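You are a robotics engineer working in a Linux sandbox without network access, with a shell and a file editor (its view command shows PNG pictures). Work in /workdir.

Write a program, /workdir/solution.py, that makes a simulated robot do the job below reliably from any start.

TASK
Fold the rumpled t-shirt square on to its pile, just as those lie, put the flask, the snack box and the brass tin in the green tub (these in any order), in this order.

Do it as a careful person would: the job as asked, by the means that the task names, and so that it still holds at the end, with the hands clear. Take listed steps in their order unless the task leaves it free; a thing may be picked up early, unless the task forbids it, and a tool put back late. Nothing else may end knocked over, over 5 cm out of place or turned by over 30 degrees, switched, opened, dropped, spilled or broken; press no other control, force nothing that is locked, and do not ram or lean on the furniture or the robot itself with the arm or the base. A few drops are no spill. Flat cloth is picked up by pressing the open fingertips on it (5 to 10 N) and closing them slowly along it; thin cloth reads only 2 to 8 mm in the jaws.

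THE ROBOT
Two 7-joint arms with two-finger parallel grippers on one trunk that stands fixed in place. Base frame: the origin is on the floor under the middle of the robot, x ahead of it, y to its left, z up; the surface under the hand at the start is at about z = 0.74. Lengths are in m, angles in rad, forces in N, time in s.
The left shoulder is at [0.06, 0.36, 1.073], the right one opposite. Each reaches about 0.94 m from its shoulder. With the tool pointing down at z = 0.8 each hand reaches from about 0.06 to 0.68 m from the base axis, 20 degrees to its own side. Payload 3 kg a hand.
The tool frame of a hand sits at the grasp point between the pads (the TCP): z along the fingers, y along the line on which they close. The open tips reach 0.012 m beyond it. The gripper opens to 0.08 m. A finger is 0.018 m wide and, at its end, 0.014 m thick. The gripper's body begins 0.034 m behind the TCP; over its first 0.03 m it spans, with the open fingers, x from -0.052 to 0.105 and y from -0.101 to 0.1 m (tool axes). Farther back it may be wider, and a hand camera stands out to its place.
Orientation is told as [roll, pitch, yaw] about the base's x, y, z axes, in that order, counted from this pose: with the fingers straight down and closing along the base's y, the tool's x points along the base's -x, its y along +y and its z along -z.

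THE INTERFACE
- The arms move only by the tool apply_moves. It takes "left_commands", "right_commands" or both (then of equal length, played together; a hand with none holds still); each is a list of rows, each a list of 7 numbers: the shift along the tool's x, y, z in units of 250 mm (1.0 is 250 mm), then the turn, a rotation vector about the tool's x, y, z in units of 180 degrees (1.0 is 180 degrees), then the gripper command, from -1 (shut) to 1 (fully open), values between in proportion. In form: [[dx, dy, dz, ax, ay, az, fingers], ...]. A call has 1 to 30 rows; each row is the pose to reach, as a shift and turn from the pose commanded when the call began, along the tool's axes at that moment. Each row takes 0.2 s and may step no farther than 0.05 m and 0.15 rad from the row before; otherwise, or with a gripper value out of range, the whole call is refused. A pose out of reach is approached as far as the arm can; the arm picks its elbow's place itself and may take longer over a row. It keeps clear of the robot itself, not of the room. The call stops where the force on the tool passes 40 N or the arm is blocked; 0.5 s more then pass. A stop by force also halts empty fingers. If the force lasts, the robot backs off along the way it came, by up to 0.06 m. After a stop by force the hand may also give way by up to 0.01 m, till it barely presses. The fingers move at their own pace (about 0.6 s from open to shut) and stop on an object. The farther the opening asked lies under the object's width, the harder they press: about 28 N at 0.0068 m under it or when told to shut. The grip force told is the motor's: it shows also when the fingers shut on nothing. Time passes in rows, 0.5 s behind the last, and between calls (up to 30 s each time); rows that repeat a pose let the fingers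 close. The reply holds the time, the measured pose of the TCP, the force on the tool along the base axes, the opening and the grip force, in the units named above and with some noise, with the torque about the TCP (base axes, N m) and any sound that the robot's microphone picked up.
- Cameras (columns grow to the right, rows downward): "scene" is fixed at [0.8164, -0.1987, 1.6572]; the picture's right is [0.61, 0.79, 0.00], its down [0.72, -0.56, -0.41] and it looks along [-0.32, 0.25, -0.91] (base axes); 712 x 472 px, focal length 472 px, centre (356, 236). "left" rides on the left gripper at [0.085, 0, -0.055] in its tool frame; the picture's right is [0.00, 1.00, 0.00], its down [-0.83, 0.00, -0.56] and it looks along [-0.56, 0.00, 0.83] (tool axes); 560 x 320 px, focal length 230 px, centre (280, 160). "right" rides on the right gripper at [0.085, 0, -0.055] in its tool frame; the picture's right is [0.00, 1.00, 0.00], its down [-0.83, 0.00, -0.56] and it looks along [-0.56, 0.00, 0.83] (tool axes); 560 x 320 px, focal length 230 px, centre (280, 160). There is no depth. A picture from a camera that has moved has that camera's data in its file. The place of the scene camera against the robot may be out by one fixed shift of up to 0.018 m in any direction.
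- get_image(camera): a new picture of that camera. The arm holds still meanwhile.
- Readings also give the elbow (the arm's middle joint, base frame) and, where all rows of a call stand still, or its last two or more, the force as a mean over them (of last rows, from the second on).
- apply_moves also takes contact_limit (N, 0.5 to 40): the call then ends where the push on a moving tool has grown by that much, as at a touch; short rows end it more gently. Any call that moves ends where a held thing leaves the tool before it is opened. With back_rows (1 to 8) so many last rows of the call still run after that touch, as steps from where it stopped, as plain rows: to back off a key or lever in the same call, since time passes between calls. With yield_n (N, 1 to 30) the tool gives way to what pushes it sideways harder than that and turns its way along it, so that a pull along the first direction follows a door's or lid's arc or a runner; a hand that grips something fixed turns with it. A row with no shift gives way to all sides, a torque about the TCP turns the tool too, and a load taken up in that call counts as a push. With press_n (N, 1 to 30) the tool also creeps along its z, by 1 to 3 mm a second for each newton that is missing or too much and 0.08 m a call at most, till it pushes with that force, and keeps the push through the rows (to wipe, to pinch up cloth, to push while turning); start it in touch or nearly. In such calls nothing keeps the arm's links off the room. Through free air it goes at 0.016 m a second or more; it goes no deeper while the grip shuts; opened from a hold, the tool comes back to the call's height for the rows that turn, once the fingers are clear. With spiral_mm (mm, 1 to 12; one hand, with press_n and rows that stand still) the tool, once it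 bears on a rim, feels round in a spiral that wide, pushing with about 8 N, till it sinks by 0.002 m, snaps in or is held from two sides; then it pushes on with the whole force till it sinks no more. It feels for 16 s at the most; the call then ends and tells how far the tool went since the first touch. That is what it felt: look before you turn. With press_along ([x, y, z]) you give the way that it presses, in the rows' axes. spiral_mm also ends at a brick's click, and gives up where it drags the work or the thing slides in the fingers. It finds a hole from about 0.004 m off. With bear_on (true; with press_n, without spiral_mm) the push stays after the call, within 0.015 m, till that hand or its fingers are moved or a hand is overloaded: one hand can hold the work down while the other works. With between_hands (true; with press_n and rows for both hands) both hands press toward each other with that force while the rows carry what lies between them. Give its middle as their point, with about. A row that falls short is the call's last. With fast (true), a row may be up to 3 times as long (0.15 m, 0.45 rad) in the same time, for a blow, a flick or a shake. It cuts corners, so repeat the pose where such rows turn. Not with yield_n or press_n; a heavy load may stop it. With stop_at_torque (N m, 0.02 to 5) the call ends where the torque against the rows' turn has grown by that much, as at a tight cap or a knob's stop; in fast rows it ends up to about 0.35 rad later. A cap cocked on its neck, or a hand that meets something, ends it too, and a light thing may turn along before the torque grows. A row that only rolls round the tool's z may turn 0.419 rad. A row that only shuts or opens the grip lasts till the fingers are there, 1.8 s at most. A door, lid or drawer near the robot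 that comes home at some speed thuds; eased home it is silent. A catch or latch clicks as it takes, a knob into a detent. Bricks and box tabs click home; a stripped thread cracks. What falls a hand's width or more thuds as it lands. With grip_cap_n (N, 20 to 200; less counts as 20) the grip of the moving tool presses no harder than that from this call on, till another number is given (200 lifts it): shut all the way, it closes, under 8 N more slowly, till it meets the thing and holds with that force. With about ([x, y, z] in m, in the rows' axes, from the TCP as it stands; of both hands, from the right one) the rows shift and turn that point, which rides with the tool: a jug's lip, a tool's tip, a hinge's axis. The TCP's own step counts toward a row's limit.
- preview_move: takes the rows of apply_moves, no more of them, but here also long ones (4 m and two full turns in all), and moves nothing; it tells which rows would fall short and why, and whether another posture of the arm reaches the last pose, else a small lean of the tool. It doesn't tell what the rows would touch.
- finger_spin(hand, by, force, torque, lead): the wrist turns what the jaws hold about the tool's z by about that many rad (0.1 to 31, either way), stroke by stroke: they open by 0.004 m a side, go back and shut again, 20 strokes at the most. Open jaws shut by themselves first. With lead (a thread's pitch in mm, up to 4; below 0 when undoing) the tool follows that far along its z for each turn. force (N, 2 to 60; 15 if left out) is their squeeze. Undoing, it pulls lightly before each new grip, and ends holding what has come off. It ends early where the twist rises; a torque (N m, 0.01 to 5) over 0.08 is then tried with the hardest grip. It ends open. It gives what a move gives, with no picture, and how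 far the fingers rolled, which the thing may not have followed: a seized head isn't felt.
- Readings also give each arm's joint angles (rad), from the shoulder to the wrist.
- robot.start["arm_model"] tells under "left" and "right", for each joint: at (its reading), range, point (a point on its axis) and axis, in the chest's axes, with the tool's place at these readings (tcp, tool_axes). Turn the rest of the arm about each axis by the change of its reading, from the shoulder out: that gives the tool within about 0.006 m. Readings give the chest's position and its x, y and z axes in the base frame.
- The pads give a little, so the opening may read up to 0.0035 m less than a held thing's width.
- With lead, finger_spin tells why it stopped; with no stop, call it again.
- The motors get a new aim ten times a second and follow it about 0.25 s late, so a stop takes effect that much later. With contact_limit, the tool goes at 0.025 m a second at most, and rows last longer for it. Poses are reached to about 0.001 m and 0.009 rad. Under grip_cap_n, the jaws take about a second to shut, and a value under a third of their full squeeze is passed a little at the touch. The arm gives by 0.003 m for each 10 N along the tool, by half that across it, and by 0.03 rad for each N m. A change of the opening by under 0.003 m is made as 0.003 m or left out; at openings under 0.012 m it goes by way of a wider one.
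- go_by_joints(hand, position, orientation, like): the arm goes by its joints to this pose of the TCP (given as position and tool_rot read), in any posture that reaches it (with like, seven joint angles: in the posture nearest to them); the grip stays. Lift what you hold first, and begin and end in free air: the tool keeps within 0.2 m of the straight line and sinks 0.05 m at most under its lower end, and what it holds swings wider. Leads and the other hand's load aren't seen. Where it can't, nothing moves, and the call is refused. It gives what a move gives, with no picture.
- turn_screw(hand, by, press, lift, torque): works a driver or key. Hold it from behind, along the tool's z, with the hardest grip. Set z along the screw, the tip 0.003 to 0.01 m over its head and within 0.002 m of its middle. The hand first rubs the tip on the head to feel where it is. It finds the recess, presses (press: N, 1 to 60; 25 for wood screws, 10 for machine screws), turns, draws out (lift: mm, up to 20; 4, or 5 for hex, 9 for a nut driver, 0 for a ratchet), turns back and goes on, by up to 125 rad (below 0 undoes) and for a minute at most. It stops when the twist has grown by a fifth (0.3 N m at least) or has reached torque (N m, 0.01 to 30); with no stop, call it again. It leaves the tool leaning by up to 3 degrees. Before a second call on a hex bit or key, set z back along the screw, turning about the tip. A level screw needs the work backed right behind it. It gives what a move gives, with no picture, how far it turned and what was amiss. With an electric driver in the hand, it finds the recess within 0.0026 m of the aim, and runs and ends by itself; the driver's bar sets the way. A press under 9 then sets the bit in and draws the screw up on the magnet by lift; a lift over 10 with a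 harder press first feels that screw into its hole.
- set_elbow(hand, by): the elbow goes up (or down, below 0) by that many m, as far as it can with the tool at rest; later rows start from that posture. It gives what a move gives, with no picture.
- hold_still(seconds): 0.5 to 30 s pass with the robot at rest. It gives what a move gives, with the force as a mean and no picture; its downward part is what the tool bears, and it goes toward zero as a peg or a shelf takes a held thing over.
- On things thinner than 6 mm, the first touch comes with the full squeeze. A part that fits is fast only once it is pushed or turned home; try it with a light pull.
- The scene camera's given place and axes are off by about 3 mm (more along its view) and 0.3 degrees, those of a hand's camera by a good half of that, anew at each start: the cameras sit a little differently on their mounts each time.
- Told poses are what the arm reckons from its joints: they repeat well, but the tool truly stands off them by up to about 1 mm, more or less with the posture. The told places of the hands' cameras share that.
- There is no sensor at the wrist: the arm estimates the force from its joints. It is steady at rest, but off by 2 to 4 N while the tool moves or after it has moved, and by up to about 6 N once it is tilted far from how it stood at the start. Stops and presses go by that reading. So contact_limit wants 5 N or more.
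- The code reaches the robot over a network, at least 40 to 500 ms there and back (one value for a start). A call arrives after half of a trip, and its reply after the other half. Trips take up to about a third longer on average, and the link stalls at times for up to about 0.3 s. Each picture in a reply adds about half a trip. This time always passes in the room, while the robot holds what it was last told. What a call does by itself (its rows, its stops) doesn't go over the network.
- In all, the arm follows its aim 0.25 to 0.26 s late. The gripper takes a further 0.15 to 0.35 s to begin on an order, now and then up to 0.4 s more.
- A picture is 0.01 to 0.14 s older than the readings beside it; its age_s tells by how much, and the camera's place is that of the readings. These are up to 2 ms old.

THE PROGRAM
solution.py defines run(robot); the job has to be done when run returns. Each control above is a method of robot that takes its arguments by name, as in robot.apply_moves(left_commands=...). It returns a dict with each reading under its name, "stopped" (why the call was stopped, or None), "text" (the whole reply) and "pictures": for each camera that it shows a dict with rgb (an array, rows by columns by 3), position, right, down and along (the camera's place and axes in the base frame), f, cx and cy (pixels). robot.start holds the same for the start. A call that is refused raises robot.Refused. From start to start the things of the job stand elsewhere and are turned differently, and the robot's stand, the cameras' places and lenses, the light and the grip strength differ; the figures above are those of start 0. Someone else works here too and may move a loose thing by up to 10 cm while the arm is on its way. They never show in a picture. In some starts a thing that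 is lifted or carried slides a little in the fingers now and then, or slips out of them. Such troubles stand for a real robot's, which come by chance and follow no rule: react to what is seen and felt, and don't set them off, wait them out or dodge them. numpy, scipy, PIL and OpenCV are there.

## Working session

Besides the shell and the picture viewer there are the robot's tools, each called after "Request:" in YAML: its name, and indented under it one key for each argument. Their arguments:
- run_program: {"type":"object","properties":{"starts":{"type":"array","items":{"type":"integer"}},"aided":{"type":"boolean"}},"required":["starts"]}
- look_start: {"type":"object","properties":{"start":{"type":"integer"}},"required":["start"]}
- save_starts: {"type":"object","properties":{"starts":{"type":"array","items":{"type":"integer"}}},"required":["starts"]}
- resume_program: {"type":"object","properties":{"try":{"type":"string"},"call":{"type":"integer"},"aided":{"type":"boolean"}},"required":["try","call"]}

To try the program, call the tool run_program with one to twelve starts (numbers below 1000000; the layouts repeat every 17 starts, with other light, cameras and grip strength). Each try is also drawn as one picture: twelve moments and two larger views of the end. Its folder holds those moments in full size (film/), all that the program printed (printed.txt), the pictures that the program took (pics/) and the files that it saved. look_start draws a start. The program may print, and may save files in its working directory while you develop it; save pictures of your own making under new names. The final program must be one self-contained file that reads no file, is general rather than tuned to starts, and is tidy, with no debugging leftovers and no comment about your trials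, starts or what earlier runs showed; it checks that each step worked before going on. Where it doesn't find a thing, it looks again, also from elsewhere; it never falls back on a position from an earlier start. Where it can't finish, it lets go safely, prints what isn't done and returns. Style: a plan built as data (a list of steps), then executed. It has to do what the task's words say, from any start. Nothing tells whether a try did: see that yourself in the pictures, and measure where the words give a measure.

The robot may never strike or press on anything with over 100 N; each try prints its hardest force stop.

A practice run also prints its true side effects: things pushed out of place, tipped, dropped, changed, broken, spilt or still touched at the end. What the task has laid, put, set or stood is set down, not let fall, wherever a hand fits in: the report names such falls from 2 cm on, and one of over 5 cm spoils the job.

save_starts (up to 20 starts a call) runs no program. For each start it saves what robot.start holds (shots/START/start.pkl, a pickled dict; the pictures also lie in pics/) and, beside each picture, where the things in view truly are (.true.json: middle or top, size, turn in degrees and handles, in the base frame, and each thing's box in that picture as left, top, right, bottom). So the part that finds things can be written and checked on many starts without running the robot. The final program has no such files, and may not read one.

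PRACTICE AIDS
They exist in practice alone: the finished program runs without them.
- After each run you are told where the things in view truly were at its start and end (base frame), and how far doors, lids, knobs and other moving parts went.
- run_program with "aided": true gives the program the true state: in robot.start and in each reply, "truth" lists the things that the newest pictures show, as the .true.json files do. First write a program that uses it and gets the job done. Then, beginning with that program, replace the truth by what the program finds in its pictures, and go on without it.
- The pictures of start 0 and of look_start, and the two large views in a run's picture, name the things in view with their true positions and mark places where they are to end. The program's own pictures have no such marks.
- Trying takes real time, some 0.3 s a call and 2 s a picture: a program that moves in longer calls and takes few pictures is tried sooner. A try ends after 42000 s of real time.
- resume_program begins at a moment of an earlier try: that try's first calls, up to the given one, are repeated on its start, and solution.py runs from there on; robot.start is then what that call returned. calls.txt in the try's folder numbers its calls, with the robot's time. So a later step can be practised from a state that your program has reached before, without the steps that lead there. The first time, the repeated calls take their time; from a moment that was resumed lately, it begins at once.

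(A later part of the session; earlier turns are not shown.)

```bash
cd /workdir; cat src/2_sight* src/3_shirt*
```

```text
# ---------------------------------------------------------------------------------------------
# Finding the table and the rigid things.
# ---------------------------------------------------------------------------------------------

COLOURS = {"yellow": (27, 60, 0.48), "green": (95, 160, 0.3), "red": (-12, 21, 0.52),
           "blue": (211, 240, 0.47), "table": (172, 228, 0.1)}
ROWS_ABOVE_FINGERS = 210
TABLE_DEPTH = 0.72

# patch: length and width of the coloured top; coloured: how far down the colour reaches
Kind = namedtuple("Kind", "colour patch coloured sides height")
KINDS = {"tub": Kind("green", (0.20, 0.17), 0.05, (0.20, 0.17), 0.05),
         "flask": Kind("blue", (0.034, 0.034), 0.02, (0.05, 0.05), 0.135),
         "snack box": Kind("red", (0.088, 0.053), 0.0, (0.088, 0.053), 0.036),
         "brass tin": Kind("yellow", (0.048, 0.047), 0.04, (0.054, 0.054), 0.044),
         "pile": Kind("yellow", (0.216, 0.178), 0.03, (0.229, 0.189), 0.042)}


def colour_mask(picture, colour):
    low, high, saturation = COLOURS[colour]
    smooth = cv2.GaussianBlur(np.ascontiguousarray(picture["rgb"]), (0, 0), 0.7)
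    hsv = cv2.cvtColor(smooth, cv2.COLOR_RGB2HSV_FULL)
    hue = (hsv[..., 0] * (360 / 256) - low) % 360
    return (hue <= high - low) & (hsv[..., 1] > 255 * saturation) & (hsv[..., 2] > 14)


def on_plane(picture, pixels, z):
    """Where the pixels' rays meet a level plane."""
    across = (pixels[:, :1] + 0.5 - picture["cx"]) / picture["f"]
    below = (pixels[:, 1:] + 0.5 - picture["cy"]) / picture["f"]
    rays = across * picture["right"] + below * picture["down"] + np.array(picture["along"])
    eye = np.array(picture["position"])
    return eye[:2] + rays[:, :2] * (z - eye[2]) / np.minimum(rays[:, 2:], -1e-3)


def in_picture(picture, xy, z):
    """Column and row at which the points show."""
    rays = np.concatenate([xy, np.full(xy.shape[:-1] + (1,), z)], axis=-1) - picture["position"]
    scale = picture["f"] / np.maximum(rays @ picture["along"], 1e-3)
    return (picture["cx"] - 0.5 + scale * (rays @ picture["right"]),
            picture["cy"] - 0.5 + scale * (rays @ picture["down"]))


def whole_blobs(picture, colour, rows=ROWS_ABOVE_FINGERS):
    """Outlines of the patches of a colour that the picture's edges do not cut."""
    mask = colour_mask(picture, colour)[:rows].astype(np.uint8)
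    mask = cv2.morphologyEx(mask, cv2.MORPH_OPEN, np.ones((3, 3), np.uint8))
    mask = cv2.morphologyEx(mask, cv2.MORPH_CLOSE, np.ones((3, 3), np.uint8))
    outlines = cv2.findContours(mask, cv2.RETR_EXTERNAL, cv2.CHAIN_APPROX_NONE)[0]
    return [outline[:, 0] for outline in outlines if len(outline) > 16 and outline.min() > 0
            and (outline[:, 0].max(axis=0) < np.array(mask.shape[::-1]) - 1).all()]


def top_face(picture, outline, top, depth):
    """The least rectangle round the top of an upright thing whose outline includes its sides."""
    eye = np.array(picture["position"])
    angles = np.arange(720) * np.pi / 360
    reach = ((on_plane(picture, outline, top) - eye[:2]) @ unit(angles)).max(axis=0)
    reach = np.where(reach > 0, reach, reach * (1 + depth / (eye[2] - top))).reshape(4, -1)
    sides = reach[:2] + reach[2:]
    k = np.argmin(sides.prod(axis=0))
    shift = (reach[:2, k] - reach[2:, k]) / 2
    centre = eye[:2] + shift[0] * unit(angles[k]) + shift[1] * unit(angles[k] + QUARTER)
    heading = angles[k] + QUARTER * (sides[1, k] > sides[0, k])
    return Box(centre, wrap(heading, np.pi), np.sort(sides[:, k])[::-1])


def find_thing(pictures, name, floor=TABLE, rows=ROWS_ABOVE_FINGERS):
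    """The best match for a rigid thing in the pictures, or None."""
    kind, matches = KINDS[name], []
    top = floor + kind.height
    for picture in pictures:
        eye = np.array(picture["position"])
        for outline in whole_blobs(picture, kind.colour, rows):
            box = top_face(picture, outline, top, kind.coloured)
            error = np.abs(box.sides / kind.patch - 1).max()
            slant = length(box.centre - eye[:2]) / (eye[2] - top)
            if name == "pile":
                area = cv2.contourArea(on_plane(picture, outline, top).astype(np.float32))
                error += 3 * max(0, 0.92 - area / box.sides.prod())
            if error < (0.2 if name == "pile" else 0.45) and slant < 1.5:
                matches.append((error + 0.3 * slant, len(matches), box._replace(sides=kind.sides)))
    return min(matches)[2] if matches else None


class Map:
    """The table as seen from straight above, put together from pictures."""

    def __init__(self, pictures, low, high, cell, z=TABLE + 0.003):
        self.low, self.cell = np.array(low, float), cell
        self.shape = tuple(np.round((np.array(high) - low) / cell).astype(int))
        self.points = self.low + cell * np.stack(np.indices(self.shape), axis=-1)
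        self.seen = np.zeros(self.shape, bool)
        self.views = []
        nearest = np.full(self.shape, np.inf)
        for picture in pictures:
            u, v = in_picture(picture, self.points, z)
            distance = length(self.points - picture["position"][:2])
            better = (distance < nearest) & (v > 0) & (v < ROWS_ABOVE_FINGERS) \
                & (u > 0) & (u < picture["rgb"].shape[1] - 1)
            nearest[better] = distance[better]
            self.seen |= better
            self.views.append((picture, u.astype(np.float32), v.astype(np.float32), better))

    def layer(self, values_of):
        layer = np.zeros(self.shape, np.float32)
        for picture, u, v, where in self.views:
            layer[where] = cv2.remap(values_of(picture).astype(np.float32), u, v, cv2.INTER_LINEAR)[where]
        return layer

    def coloured(self, colour):
        return self.layer(lambda picture: colour_mask(picture, colour)) > 0.5

    def cells(self, xy):
        return (np.asarray(xy) - self.low) / self.cell

    def sample(self, layer, xy):
        return ndimage.map_coordinates(layer.astype(np.float32), self.cells(xy).T, order=1)

    def filled(self, polygon):
        image = np.zeros(self.shape, np.uint8)
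        if len(polygon) > 2:
            corners = np.round(16 * self.cells(polygon)[:, ::-1]).astype(np.int32)
            cv2.fillPoly(image, [corners], 1, shift=4)
        return image.view(bool)


def find_table(pictures):
    """The table's low and high corner, from its near, left and right edges."""
    plan = Map(pictures, (0.1, -1.3), (0.9, 0.8), 0.005, TABLE)
    labels, _ = ndimage.label(ndimage.binary_opening(plan.coloured("table"), iterations=3))
    top = (labels > 0) & (np.bincount(labels.ravel())[labels] * plan.cell ** 2 > 0.03)
    if not top.any():
        return None
    near = np.percentile(top.argmax(axis=0)[top.any(axis=0)], 30)
    rows = top[top.any(axis=1)]
    right = np.percentile(rows.argmax(axis=1), 30)
    left = top.shape[1] - 1 - np.percentile(rows[:, ::-1].argmax(axis=1), 30)
    low, high = plan.low + plan.cell * np.array([[near, right], [near, left]])
    return low, high + [TABLE_DEPTH, 0]


# ---------------------------------------------------------------------------------------------
# Seeing the shirt. Its pattern is given as (across, down) from the middle of the neck's edge.
# ---------------------------------------------------------------------------------------------

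def both_halves(half):
    return np.vstack([half, np.array(half)[::-1] * [-1, 1]])


HALF_WIDTH, LENGTH = 0.156, 0.41
CREASE = 0.203
SIDE_FOLD = 0.093
FLAT = both_halves([[0, 0], [0.048, -0.01], [HALF_WIDTH, 0.04], [HALF_WIDTH, LENGTH]])
DOUBLED = both_halves([[0, 0], [0.048, -0.01], [0.1, 0.012], [HALF_WIDTH, 0.012], [HALF_WIDTH, CREASE]])
ROOM_FOR_SLEEVES = both_halves([[0.13, 0.02], [0.27, 0.05], [0.22, 0.19]])
FRONT_SEAM = np.c_[0.058 * np.sin(np.linspace(-1.25, 1.25, 31)),
                   0.076 * np.cos(np.linspace(-1.25, 1.25, 31)) ** 0.9 - 0.022]
SEAM_CONTRAST = 0.025


class Lie(namedtuple("Lie", "neck heading")):
    """Where the pattern lies. The heading points from the neck to the hem."""

    def place(self, points):
        return self.neck + spun(points, self.heading - QUARTER)


def brightness(picture):
    rgb = picture["rgb"].astype(np.float32)
    return np.log(cv2.GaussianBlur(rgb[..., 0] + rgb[..., 1], (0, 0), 0.6) + 1)


def apart(rated, distance):
    """Of entries (cost, point, direction), the points and directions not near a cheaper one."""
    kept = []
    for _, point, direction in sorted(rated, key=lambda entry: entry[0]):
        if all(length(point - other) > distance for other, _ in kept):
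            kept.append((point, direction))
    return kept


class Sight:
    """What the cameras show of the shirt on the table."""

    def __init__(self, pictures, low, high, leave_out):
        plan = Map(pictures, low, high, 0.004)
        points = plan.points[self.largest(plan, leave_out)]
        if len(points):
            low, high = np.maximum(low, points.min(axis=0) - 0.1), np.minimum(high, points.max(axis=0) + 0.1)
        self.plan = Map(pictures, low, high, 0.002)
        self.cloth = self.largest(self.plan, leave_out)
        self.points = self.plan.points[self.cloth]
        self.area = len(self.points) * self.plan.cell ** 2
        self.whole = self.area > 0.012 and not (ndimage.binary_dilation(self.cloth) & ~self.plan.seen).any()

    @staticmethod
    def largest(plan, leave_out):
        cloth = plan.coloured("yellow")
        for polygon in leave_out:
            cloth &= ~plan.filled(polygon)
        cloth = np.pad(ndimage.binary_opening(cloth), 1, mode="edge")
        labels, count = ndimage.label(ndimage.binary_closing(cloth)[1:-1, 1:-1])
        if not count:
            return labels > 0
        return ndimage.binary_fill_holes(labels == np.argmax(np.bincount(labels[labels > 0])))

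    def outline(self):
        found = cv2.findContours(self.cloth.astype(np.uint8), cv2.RETR_EXTERNAL, cv2.CHAIN_APPROX_NONE)[0]
        return self.plan.low + self.plan.cell * max(found, key=len)[:, 0, ::-1]

    def extent(self):
        """The least rectangle round the cloth."""
        centre, sides, degrees = cv2.minAreaRect(self.outline().astype(np.float32))
        return Box(np.array(centre), np.radians(degrees), sides)

    def match(self, lie, body):
        """How well the cloth agrees with the body of the pattern, however the sleeves lie."""
        wanted = self.plan.filled(lie.place(body))
        stray = self.cloth & ~wanted & ~self.plan.filled(lie.place(ROOM_FOR_SLEEVES))
        cells = max(np.count_nonzero(wanted), 0.95 * cv2.contourArea(body.astype(np.float32)) / self.plan.cell ** 2)
        return np.count_nonzero(wanted & self.cloth) / (cells + np.count_nonzero(stray))

    def fit(self, body):
        """The lie in which the body matches the cloth best, and that match."""
        def lie_of(values):
            return Lie(values[:2] - body[:, 1].max() / 2 * unit(values[2]), values[2])

        def rated(values):
            return self.match(lie_of(values), body), values

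        steps = np.vstack([np.diag([1, 1, 5]), -np.diag([1, 1, 5])])
        fits = [rated(np.r_[self.points.mean(axis=0), heading]) for heading in np.arange(16) * np.pi / 8]
        for keep, size in ((8, 0.016), (6, 0.008), (4, 0.004), (2, 0.002), (1, 0.001)):
            fits = sorted(fits, key=lambda entry: -entry[0])[:keep]
            for k, _ in itertools.product(range(keep), range(5)):
                trials = [rated(fits[k][1] + size * step) for step in steps]
                fits[k] = max([fits[k]] + trials, key=lambda entry: entry[0])
        return lie_of(fits[0][1]), fits[0][0]

    def foothold(self, target, closing, across=0.016, strict=0.0):
        """The point nearest to the target at which both fingertips stand on the cloth.

        Shifts along the line on which the fingers close count `strict` times more.
        """
        corners = Box(np.zeros(2), closing, (0.044, across)).rim() / self.plan.cell
        kernel = cv2.fillPoly(np.zeros((41, 41), np.uint8), [np.int32(np.round(corners[:, ::-1] + 20))], 1)
        room = self.plan.points[cv2.erode(self.cloth.astype(np.uint8), kernel, borderValue=0) > 0]
        if not len(room):
            raise Trouble("no cloth to pinch")
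        return room[np.argmin(length(room - target) + strict * np.abs((room - target) @ unit(closing)))]

    def corner_at(self, point, radius):
        """The angle that the cloth fills round a point of its outline, and the way it points."""
        around = self.points[length(self.points - point) < radius]
        return 2 * len(around) * (self.plan.cell / radius) ** 2, bearing(point - around.mean(axis=0))

    def tips(self, bluntest=np.pi):
        """Corners that stick out of the outline, the sharpest first, with their directions."""
        hull = cv2.convexHull(self.outline().astype(np.float32))[:, 0].astype(float)
        corners = [(point, *self.corner_at(point, 0.07)) for point in hull]
        return apart([(angle, point, direction) for point, angle, direction in corners if angle < bluntest], 0.05)

    def seamed_outline(self):
        """The outline, the way into the cloth all along it, and how clearly a seam runs beside it."""
        outline = ndimage.gaussian_filter1d(self.outline(), 3, axis=0, mode="wrap")
        inward = spun(np.roll(outline, -4, axis=0) - np.roll(outline, 4, axis=0), QUARTER)
        inward /= np.maximum(length(inward), 1e-9)[:, None]
        inward *= np.sign(self.plan.sample(self.cloth, outline + 0.008 * inward).mean() - 0.5)
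        shade = self.plan.layer(brightness)
        shades = np.array([self.plan.sample(shade, outline + depth * inward) for depth in np.arange(2, 24) / 1000])
        shades = ndimage.uniform_filter1d(shades, 13, axis=1, mode="wrap")
        return outline, inward, (np.minimum(shades[:-8], shades[8:]) - shades[4:-4]).max(axis=0)

    def cuffs(self):
        """Middles and directions of the edges that stick out and have a seam, the likeliest first."""
        outline, inward, seam = self.seamed_outline()
        inward = ndimage.uniform_filter1d(inward, 15, axis=0, mode="wrap")
        seam = np.clip(seam, 0, 4 * SEAM_CONTRAST) * length(inward) ** 6
        seam = ndimage.gaussian_filter1d(seam, 7, mode="wrap")
        peaks = (seam > SEAM_CONTRAST / 2) & (seam == ndimage.maximum_filter1d(seam, 21, mode="wrap"))
        hem, centre = self.hem(), self.points.mean(axis=0)
        if hem is not None:
            peaks &= Box(hem.mean(axis=0), bearing(hem[0] - hem[1]), (2 * HALF_WIDTH, 0)).gap(outline) > 0.05
        return apart([(-seam[k] * length(outline[k] - centre) ** 2, outline[k], bearing(-inward[k]))
                      for k in np.flatnonzero(peaks) if 1.1 < self.corner_at(outline[k], 0.09)[0] < 2.6], 0.07)

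    def hem(self):
        """The corners at the ends of the long straight edge that has a seam, or None."""
        outline, _, seam = self.seamed_outline()
        seam = seam > SEAM_CONTRAST
        best, corners = 0.45, None
        for first, last in itertools.permutations([np.argmin(length(outline - tip)) for tip, _ in self.tips(2.5)], 2):
            stretch = np.arange(first, last + len(outline) * (last < first)) % len(outline)
            chord = outline[last] - outline[first]
            bulge = np.abs((outline[stretch] - outline[first]) @ unit(bearing(chord) + QUARTER)).max(initial=0)
            score = seam[stretch].sum() / max(1, len(stretch)) - 5 * abs(length(chord) - 1.96 * HALF_WIDTH) - 5 * bulge
            if score > best:
                best, corners = score, outline[[first, last]]
        return corners


def find_collar(picture, lie, z, search=0.027):
    """Look for the deep seam of the collar's front: its contrast, and the neck's place by it."""
    shade = np.where(colour_mask(picture, "yellow"), brightness(picture), np.nan)
    normals = spun(np.gradient(FRONT_SEAM, axis=0), QUARTER)
    normals *= 0.004 / length(normals)[:, None]
    offsets = np.arange(-search, search + 1e-6, 0.0015)
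    necks = lie.neck + np.array(list(itertools.product(offsets, offsets)))
    best = (0.0, lie.neck)
    for turn, stretch in itertools.product(np.linspace(-0.3, 0.3, 5), (0.8, 0.87, 0.94, 1.0)):
        lines = np.stack([FRONT_SEAM, FRONT_SEAM + normals, FRONT_SEAM - normals]) * [stretch, 1]
        u, v = in_picture(picture, Lie(necks[:, None, None], lie.heading + turn).place(lines), z)
        values = ndimage.map_coordinates(shade, [v, u], order=1, cval=np.nan)
        contrast = np.nan_to_num(np.minimum(values[:, 1], values[:, 2]) - values[:, 0], nan=-0.03)
        score = np.clip(contrast, -0.03, 0.08).mean(axis=1)
        if score.max() > best[0]:
            best = (score.max(), necks[score.argmax()])
    return best


def hanging_sleeve(pictures, top):
    """The sharpest of the lowest tips of cloth that hangs from a point, from three outlines.

    Also tells on which side another tip hangs close by: 1 for left, -1 for right, else 0.
    """
    masks = [ndimage.binary_opening(colour_mask(picture, "yellow")) for picture in pictures]
    grid = 0.003 * (np.stack(np.indices((101, 101)), axis=-1) - 50)
    xy = top[:2] + spun(grid, bearing(pictures[1]["along"]))
    underside = np.full(xy.shape[:2], top[2])
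    for z in top[2] - np.arange(0.2, 0.56, 0.002):
        inside = np.ones(underside.shape, bool)
        for picture, mask in zip(pictures, masks):
            u, v = in_picture(picture, xy[inside], z)
            inside[inside] = ndimage.map_coordinates(mask, [v, u], order=0)
        underside[inside] = z
    profile = underside.min(axis=0)
    tips = np.flatnonzero((profile == ndimage.minimum_filter1d(profile, 7))
                          & (profile < min(profile.min() + 0.04, top[2])))
    if not len(tips):
        return None, 0
    k = max(tips, key=lambda k: np.minimum(profile[max(0, k - 10):k + 11] - profile[k], 0.04).mean())
    tip = (underside < profile[k] + 0.005) & (np.abs(np.arange(len(profile)) - k) < 4)
    close = [other - k for other in tips if 4 < abs(other - k) < 15]
    return np.r_[xy[tip].mean(axis=0), profile[k]], np.sign(sum(close))
```

```bash
cd /workdir; cat src/4_things*
```

```text
# ---------------------------------------------------------------------------------------------
# Handling the rigid things.
# ---------------------------------------------------------------------------------------------

# height: of the TCP over the thing's foot; width: between the pads; opening: on the way in
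Grasp = namedtuple("Grasp", "height width opening")
GRASPS = {"tub": Grasp(0.028, 0.004, 0.04), "flask": Grasp(0.108, 0.05, 0.08),
          "snack box": Grasp(0.026, 0.053, 0.08), "brass tin": Grasp(0.028, 0.054, 0.08)}
TUB_FLOOR = TABLE + 0.005
PLACES_IN_TUB = {"snack box": (-0.033, 0.024), "brass tin": (0.03, -0.042), "flask": (0.05, 0.035)}
SURVEY = {"right": [(x, -0.5) for x in (0.38, 0.52, 0.66, 0.80)],
          "left": [(x, 0.08) for x in (0.38, 0.52, 0.66, 0.80)]}
SMALL_THINGS = ("flask", "snack box", "brass tin")
PILE_STAND = np.array([0.565, -0.13])


class Bench:
    """The table with the rigid things on it."""

    def __init__(self, rig):
        self.rig = rig
        self.low = self.high = None
        self.things, self.homes, self.floors = {}, {}, {}
        self.overview, self.shirt = [], None
        self.chance = np.random.default_rng(0)

    def note(self, name, box, floor=TABLE):
        self.things[name], self.floors[name] = box, floor
        self.rig.obstacles[name] = (box, floor + KINDS[name].height)

    def all_but(self, *names):
        """The other things on the table, the shirt included, with the heights of their tops."""
        shapes = dict(self.rig.obstacles, **({"shirt": (self.shirt, TABLE + 0.075)} if self.shirt else {}))
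        return [(name, *shape) for name, shape in shapes.items() if name not in names]

    def look_over(self, shift=0.0):
        return [picture for hand, spots in SURVEY.items()
                for picture in self.rig.look_down(np.array(spots) + [0, shift], 0.5, [hand])]

    def survey(self):
        pictures = self.overview
        for shift in (0.0, 0.12, -0.12):
            pictures += self.look_over(shift)
            table = find_table(pictures)
            found = {name: find_thing(pictures, name) for name in KINDS}
            missing = [name for name, box in found.items() if box is None] + ["table"] * (table is None)
            if not missing:
                break
        else:
            raise Trouble("could not find: " + ", ".join(missing))
        self.low, self.high = table
        self.rig.wall = self.high[0] + 0.02
        for name, box in found.items():
            self.note(name, box)
        self.face_pile()

    def face_pile(self):
        """Let the pile's heading point to the end at which its collars lie."""
        pile, top = self.see("pile"), TABLE + KINDS["pile"].height
        picture, = self.rig.look_down([pile.centre], 0.42)
        headings = pile.heading + np.array([0, np.pi])
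        contrasts = [find_collar(picture, Lie(pile.centre + 0.1 * unit(heading), heading + np.pi), top)[0]
                     for heading in headings]
        self.note("pile", pile._replace(heading=wrap(headings[np.argmax(contrasts)])))

    def see(self, name):
        """Look at a thing from right above; if it is not there, all round that place."""
        floor, (last, heading, _) = self.floors[name], self.things[name]
        height = floor - TABLE + KINDS[name].height + (0.36 if name in ("tub", "pile") else 0.28)
        for _ in range(3):
            box = find_thing(self.rig.look_down([last], height, period=QUARTER), name, floor)
            if box is None:
                ring = last + np.array([[-0.14, 0], [0, 0], [0.14, 0]])
                box = find_thing(self.rig.look_down(ring, 0.5), name, floor)
            if box is None:
                box = find_thing(self.look_over(), name, floor)
            if box is None:
                raise Trouble(f"the {name} is not to be seen")
            box = box._replace(heading=heading + wrap(box.heading - heading, np.pi))
            self.note(name, box, floor)
            if length(box.centre - last) < 0.03:
                break
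            last = box.centre
        return box

    def busy_areas(self):
        """Where the shirt is worked on, and where the pile is slid along."""
        far = max(0.88, self.low[0] + 0.53)
        lane = self.pile_stand() - self.things["pile"].centre
        return [Box(np.array([(self.low[0] + far) / 2, 0.02]), 0.0, (far - self.low[0], 0.64)),
                Box(self.pile_stand() - lane / 2 - [0, 0.06], bearing(lane), (length(lane) + 0.34, 0.29))]

    def pile_stand(self):
        """Where both hands reach the pile."""
        return np.array([min(self.things["pile"].centre[0], PILE_STAND[0]), PILE_STAND[1]])

    def room_at(self, name, heading, centres, areas, ignore=()):
        """How much room a thing would have at each of the centres."""
        rim = Box(np.zeros(2), heading, KINDS[name].sides).rim()
        rims = centres[:, None] + np.vstack([rim, rim / 2, [0, 0]])
        room = np.min([area.gap(rims).min(axis=1) for area in areas], axis=0, initial=1.0)
        room -= 0.05 * (name == "flask")
        for other, box, _ in self.all_but(name, *ignore):
            spare = 0.07 if "flask" in (name, other) else 0.035
            room = np.minimum(room, box.gap(rims).min(axis=1) - spare)
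        return room

    def free_spots(self, name, areas, ignore=(), both_hands=False):
        """Places on the table for a thing, the best first."""
        axes = [np.arange(low, high, 0.015) for low, high in zip(self.low, self.high)]
        centres = np.array(list(itertools.product(*axes)))
        spans = np.array([length(centres - arm.shoulder[:2]) for arm in self.rig.arms.values()])
        span = (spans.max(axis=0) if both_hands else spans.min(axis=0)) - 0.07 * (name == "tub")
        effort = 0.3 * span if both_hands else 0.03 * length(centres - self.things[name].centre)
        spots = []
        first = self.homes.get(name, self.things[name]).heading
        for heading in first + wrap(np.array([0, QUARTER]) - first, np.pi) if name == "tub" else (first,):
            half = Box(np.zeros(2), heading, KINDS[name].sides).rim().max(axis=0)
            inset = half - 0.015 if name == "tub" else np.full(2, 0.05)
            fits = ((centres > self.low + inset) & (centres < self.high - inset - [0.05, 0])).all(axis=1)
            fits &= (span > 0.33) & (span < 0.85)
            room = self.room_at(name, heading, centres, areas, ignore)
            cost = effort + 0.9 * np.maximum(0, span - 0.76) - np.minimum(room, 0.05)
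            spots += [(cost[k], Box(centres[k], heading, KINDS[name].sides))
                      for k in np.flatnonzero(fits & (room > -0.03))]
        kept = []
        for _, box in sorted(spots, key=lambda spot: spot[0]):
            if len(kept) < 8 and all(length(box.centre - other.centre) > 0.06 for other in kept):
                kept.append(box)
        return kept

    def holds(self, name, hand):
        """Ways of gripping a thing: the place of the TCP from its middle, and the yaw."""
        box = self.things[name]
        if name == "tub":
            walls = [(box.heading + k * QUARTER, box.sides[k % 2] / 2 - 0.004) for k in range(4)]
            return [(out * unit(angle), yaw, 5 * (out - 0.08)) for angle, out in walls
                    for yaw in usable_yaws(hand, angle + QUARTER, np.pi)]
        yaws = usable_yaws(hand, box.heading, np.pi) if name == "snack box" else usable_yaws(hand, 0.0, 0.49)
        return [(np.zeros(2), yaw, 0.0) for yaw in yaws]

    def carry_heights(self, name, line):
        """How high the thing's foot has to be along a line, to pass over what is in the way."""
        radius = length(KINDS[name].sides) / 2 + 0.025
        heights = np.full(len(line), TABLE + 0.025)
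        for _, box, top in self.all_but(name):
            heights = np.maximum(heights, np.where(box.gap(line) < radius, top + 0.025, 0))
        return ndimage.maximum_filter1d(heights, 3, mode="nearest")

    def plan_carry(self, name, goal, floor, misses):
        """The best way of taking a thing to a goal. After misses, other ways get a chance."""
        box, grasp = self.things[name], GRASPS[name]
        in_tub = floor != TABLE
        period = 2 * np.pi if name == "tub" else np.pi if in_tub and name != "flask" else QUARTER
        share = np.linspace(0, 1, 2 + int(length(goal.centre - box.centre) / 0.04))
        line = box.centre + share[:, None] * (goal.centre - box.centre)
        heights = self.carry_heights(name, line) + grasp.height
        low, set_down = self.floors[name] + grasp.height, floor + grasp.height
        leans = ((0.0, 0.25, 0.5) if name == "tub" else (0.0, 0.15, -0.15) if in_tub and name != "flask"
                 else (0.0, 0.25, -0.2, 0.5, 0.75))
        hover = KINDS[name].height - grasp.height + 0.095
        choices = []
        for hand in HANDS:
            shoulder = self.rig.arms[hand].shoulder[:2]
            if max(length(xy - shoulder) for xy in (box.centre, goal.centre)) > 0.97:
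                continue
            options = []
            for (offset, yaw, cost), lean in itertools.product(self.holds(name, hand), leans):
                start = box.heading if name in ("tub", "snack box") else yaw
                turns = wrap(goal.heading - start, period) + period * np.arange(-2, 3)
                clear = 0.025 * lean * (name == "tub")
                for turn in turns[np.abs(turns) < 2.4]:
                    path = np.array([way(xy + spun(offset, part * turn), z + clear, yaw + part * turn,
                                         -lean * unit(yaw + part * turn), 0.0)
                                     for xy, z, part in zip(line, heights, share)])
                    take, put = path[0].copy(), path[-1].copy()
                    take[[2, 6]], put[2] = (low + clear, grasp.opening), set_down + clear
                    over, near, off = take.copy(), put.copy(), put.copy()
                    over[:3] -= hover * axes_of(take)[:, 2]
                    off[:3] -= hover * axes_of(put)[:, 2]
                    near[2] += 0.025
                    off[6] = grasp.width + 0.014
                    options.append(Option([over[None], take[None], np.vstack([path, near]), put[None], off[None]],
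                                          cost + 2.5 * abs(lean) + 0.3 * abs(turn) + min(misses, 3) * self.chance.random()))
            choices.append(self.rig.choose({hand: options}, (name, "tub") if in_tub else (name,)))
        return min(choices, key=lambda choice: choice.cost, default=Choice({}, {}, np.inf))

    def aim_again(self, name, hand, legs):
        """From right over a small thing, look once more and mend the legs. False if it has moved."""
        floor, planned = self.floors[name], self.things[name]
        box = find_thing([self.rig.picture(hand)], name, floor)
        if box is None:
            return False
        self.note(name, box, floor)
        turn = wrap(box.heading - planned.heading, np.pi) * (name == "snack box")
        if length(box.centre - planned.centre) > 0.015 or abs(turn) > 0.2:
            return False
        for pose in (legs[0][0], legs[1][0], legs[2][0]):
            pose[:2] += box.centre - planned.centre
            pose[3] += turn
        return self.rig.move({hand: legs[0]})

    def carry(self, name, choice, floor):
        """Take a thing up and set it down. Tells whether it stayed in the hand all the way."""
        rig, grasp = self.rig, GRASPS[name]
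        (hand, legs), = choice.legs.items()
        rig.begin(choice)
        if name != "tub" and not self.aim_again(name, hand, legs):
            return False
        held = rig.play(choice, 1, contact_limit=10)
        if held:
            rig.move({hand: [rig.changed(hand, opening=0.0)]}, grip_cap_n=20 if name == "snack box" else 200)
            held = abs(rig.width(hand) - grasp.width) < (0.0033 if name == "tub" else 0.007)
        if not held:
            rig.move({hand: [rig.changed(hand, opening=grasp.opening), legs[0][0]]}, grip_cap_n=200)
            return False
        box, take, set_down = self.things[name], legs[1][0], legs[3][0][2] - 0.002
        self.homes.setdefault(name, box)
        arrived = rig.play(choice, 2, step=0.03)
        turn = rig.aim[hand][3] - take[3]
        box = Box(rig.aim[hand][:2] + spun(box.centre - take[:2], turn), box.heading + turn, box.sides)
        if not arrived:
            set_down, floor = set_down + TABLE - floor, TABLE
        if rig.width(hand) > grasp.width / 3:
            rig.move({hand: [rig.changed(hand, (0, 0, set_down - rig.aim[hand][2]))]}, contact_limit=6)
        else:
            arrived = False
        opened = rig.changed(hand, opening=legs[4][0][6])
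        rig.move({hand: [opened]})
        rig.move({hand: [np.r_[opened[:3] + legs[4][0][:3] - legs[3][0][:3], opened[3:]]]}, grip_cap_n=200)
        self.note(name, box, floor)
        return arrived

    def bring(self, name, goals_of, floor=TABLE, tolerance=0.03):
        """Bring a thing to the first of its goals that can be reached, and see that it is there."""
        self.see(name)
        for misses in range(8):
            goal, choice = self.first_carry(name, goals_of(), floor, misses)
            if choice.cost > TOO_COSTLY * 0.7:
                goal, choice = self.first_carry(name, self.free_spots(name, [], both_hands=True), TABLE, misses)
                if choice.cost > TOO_COSTLY:
                    raise Trouble(f"no safe way to carry the {name}")
                self.carry(name, choice, TABLE)
                self.see(name)
                continue
            arrived = self.carry(name, choice, floor)
            if length(self.see(name).centre - goal.centre) < tolerance and arrived:
                return
        raise Trouble(f"the {name} did not get to its place")

    def first_carry(self, name, goals, floor, misses):
        """The first goal that a carry reaches with ease; else the one that it reaches best."""
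        best = (None, Choice({}, {}, np.inf))
        for goal in goals:
            choice = self.plan_carry(name, goal, floor, misses)
            if choice.cost < best[1].cost:
                best = (goal, choice)
            if choice.cost < TOO_COSTLY / 2:
                break
        return best

    def clear_room(self):
        """Set the tub and the small things aside, out of the way of the shirt and the pile."""
        areas = self.busy_areas()
        for_tub = [self.things["tub"]] + self.free_spots("tub", areas, SMALL_THINGS)[:1]
        kept_clear = areas + [box._replace(sides=np.add(box.sides, 0.07)) for box in for_tub]
        waiting = [name for name in SMALL_THINGS if self.room_at(
            name, self.things[name].heading, self.things[name].centre[None], kept_clear)[0] < 0.01] + ["tub"]
        for name in waiting * 2:
            if name not in waiting:
                continue
            try:
                if name == "tub":
                    self.bring(name, lambda: self.free_spots("tub", areas))
                else:
                    self.bring(name, lambda: self.free_spots(name, kept_clear))
                waiting.remove(name)
            except Trouble as trouble:
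                print(trouble)
        if waiting:
            raise Trouble("still in the way: " + ", ".join(waiting))

    def put_tub_back(self):
        home = self.homes.get("tub")
        if home is None:
            return
        if self.shirt and self.shirt.gap(home.rim()).min() < 0:
            raise Trouble("the shirt lies where the tub stood")
        self.bring("tub", lambda: [home], tolerance=0.015)

    def put_in_tub(self, name):
        def goals():
            tub = self.see("tub")
            return [Box(tub.centre + spun(PLACES_IN_TUB[name], tub.heading), tub.heading + QUARTER, KINDS[name].sides)]

        self.bring(name, goals, TUB_FLOOR)

    def fetch_pile(self):
        self.homes["pile"] = self.see("pile")
        self.slide_pile(self.pile_stand(), 0.035)

    def put_pile_back(self):
        if "pile" in self.homes:
            self.slide_pile(self.homes["pile"].centre, 0.025)

    def slide_pile(self, goal, tolerance):
        """Push the pile over the table with the two open fingertips of one hand."""
        pile = self.things["pile"]
        for _ in range(6):
            if length(goal - pile.centre) < tolerance:
                return
            shift, choice = self.plan_push(pile, goal)
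            self.rig.begin(choice)
            if self.rig.play(choice, 1, contact_limit=10) and self.rig.play(choice, 2, step=0.007):
                self.note("pile", pile._replace(centre=pile.centre + shift), self.floors["pile"])
                self.rig.play(choice, 3, step=0.02)
            (hand, legs), = choice.legs.items()
            self.rig.move({hand: self.rig.aim[hand] + legs[4] - legs[3]})
            pile = self.see("pile")
        raise Trouble("the pile did not get to its place")

    def plan_push(self, pile, goal):
        """A square push on the side of the pile that faces away from the goal, and its shift."""
        error = goal - pile.centre
        side = int(np.round(wrap(bearing(error) - pile.heading) / QUARTER))
        normal = pile.heading + side * QUARTER
        course = unit(normal + np.clip(wrap(bearing(error) - normal), -0.3, 0.3))
        start = pile.centre - course * (pile.sides[side % 2] / 2 + 0.008)
        shift, back = course * (error @ course), -0.025 * course
        turn = np.clip(wrap(self.homes["pile"].heading - pile.heading), -0.15, 0.15)
        xy = start + np.array([back, back, 0.02 * course, shift, shift + back, shift + back])
        heights, turns = np.array([0.08, 0.009, 0.009, 0.009, 0.016, 0.08]), np.repeat([turn / 2, turn], 3)
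        choices = []
        for hand in HANDS:
            options = []
            for yaw, lean in itertools.product(usable_yaws(hand, normal, np.pi), (0.25, 0.12, 0.02, 0.4)):
                ways = tips_at(xy, heights, yaw + turns, lean * unit(normal + turns).T, WIDE_OPEN)
                camera_over_pile = np.cos(yaw - normal) < 0 and self.floors["pile"] > TABLE
                options.append(Option([ways[:1], ways[1:2], ways[2:3], ways[3:4], ways[4:]],
                                      8 * abs(lean - 0.25) + 4 * camera_over_pile))
            choices.append(self.rig.choose({hand: options}, ("pile",)))
        return shift, min(choices, key=lambda choice: choice.cost)
```

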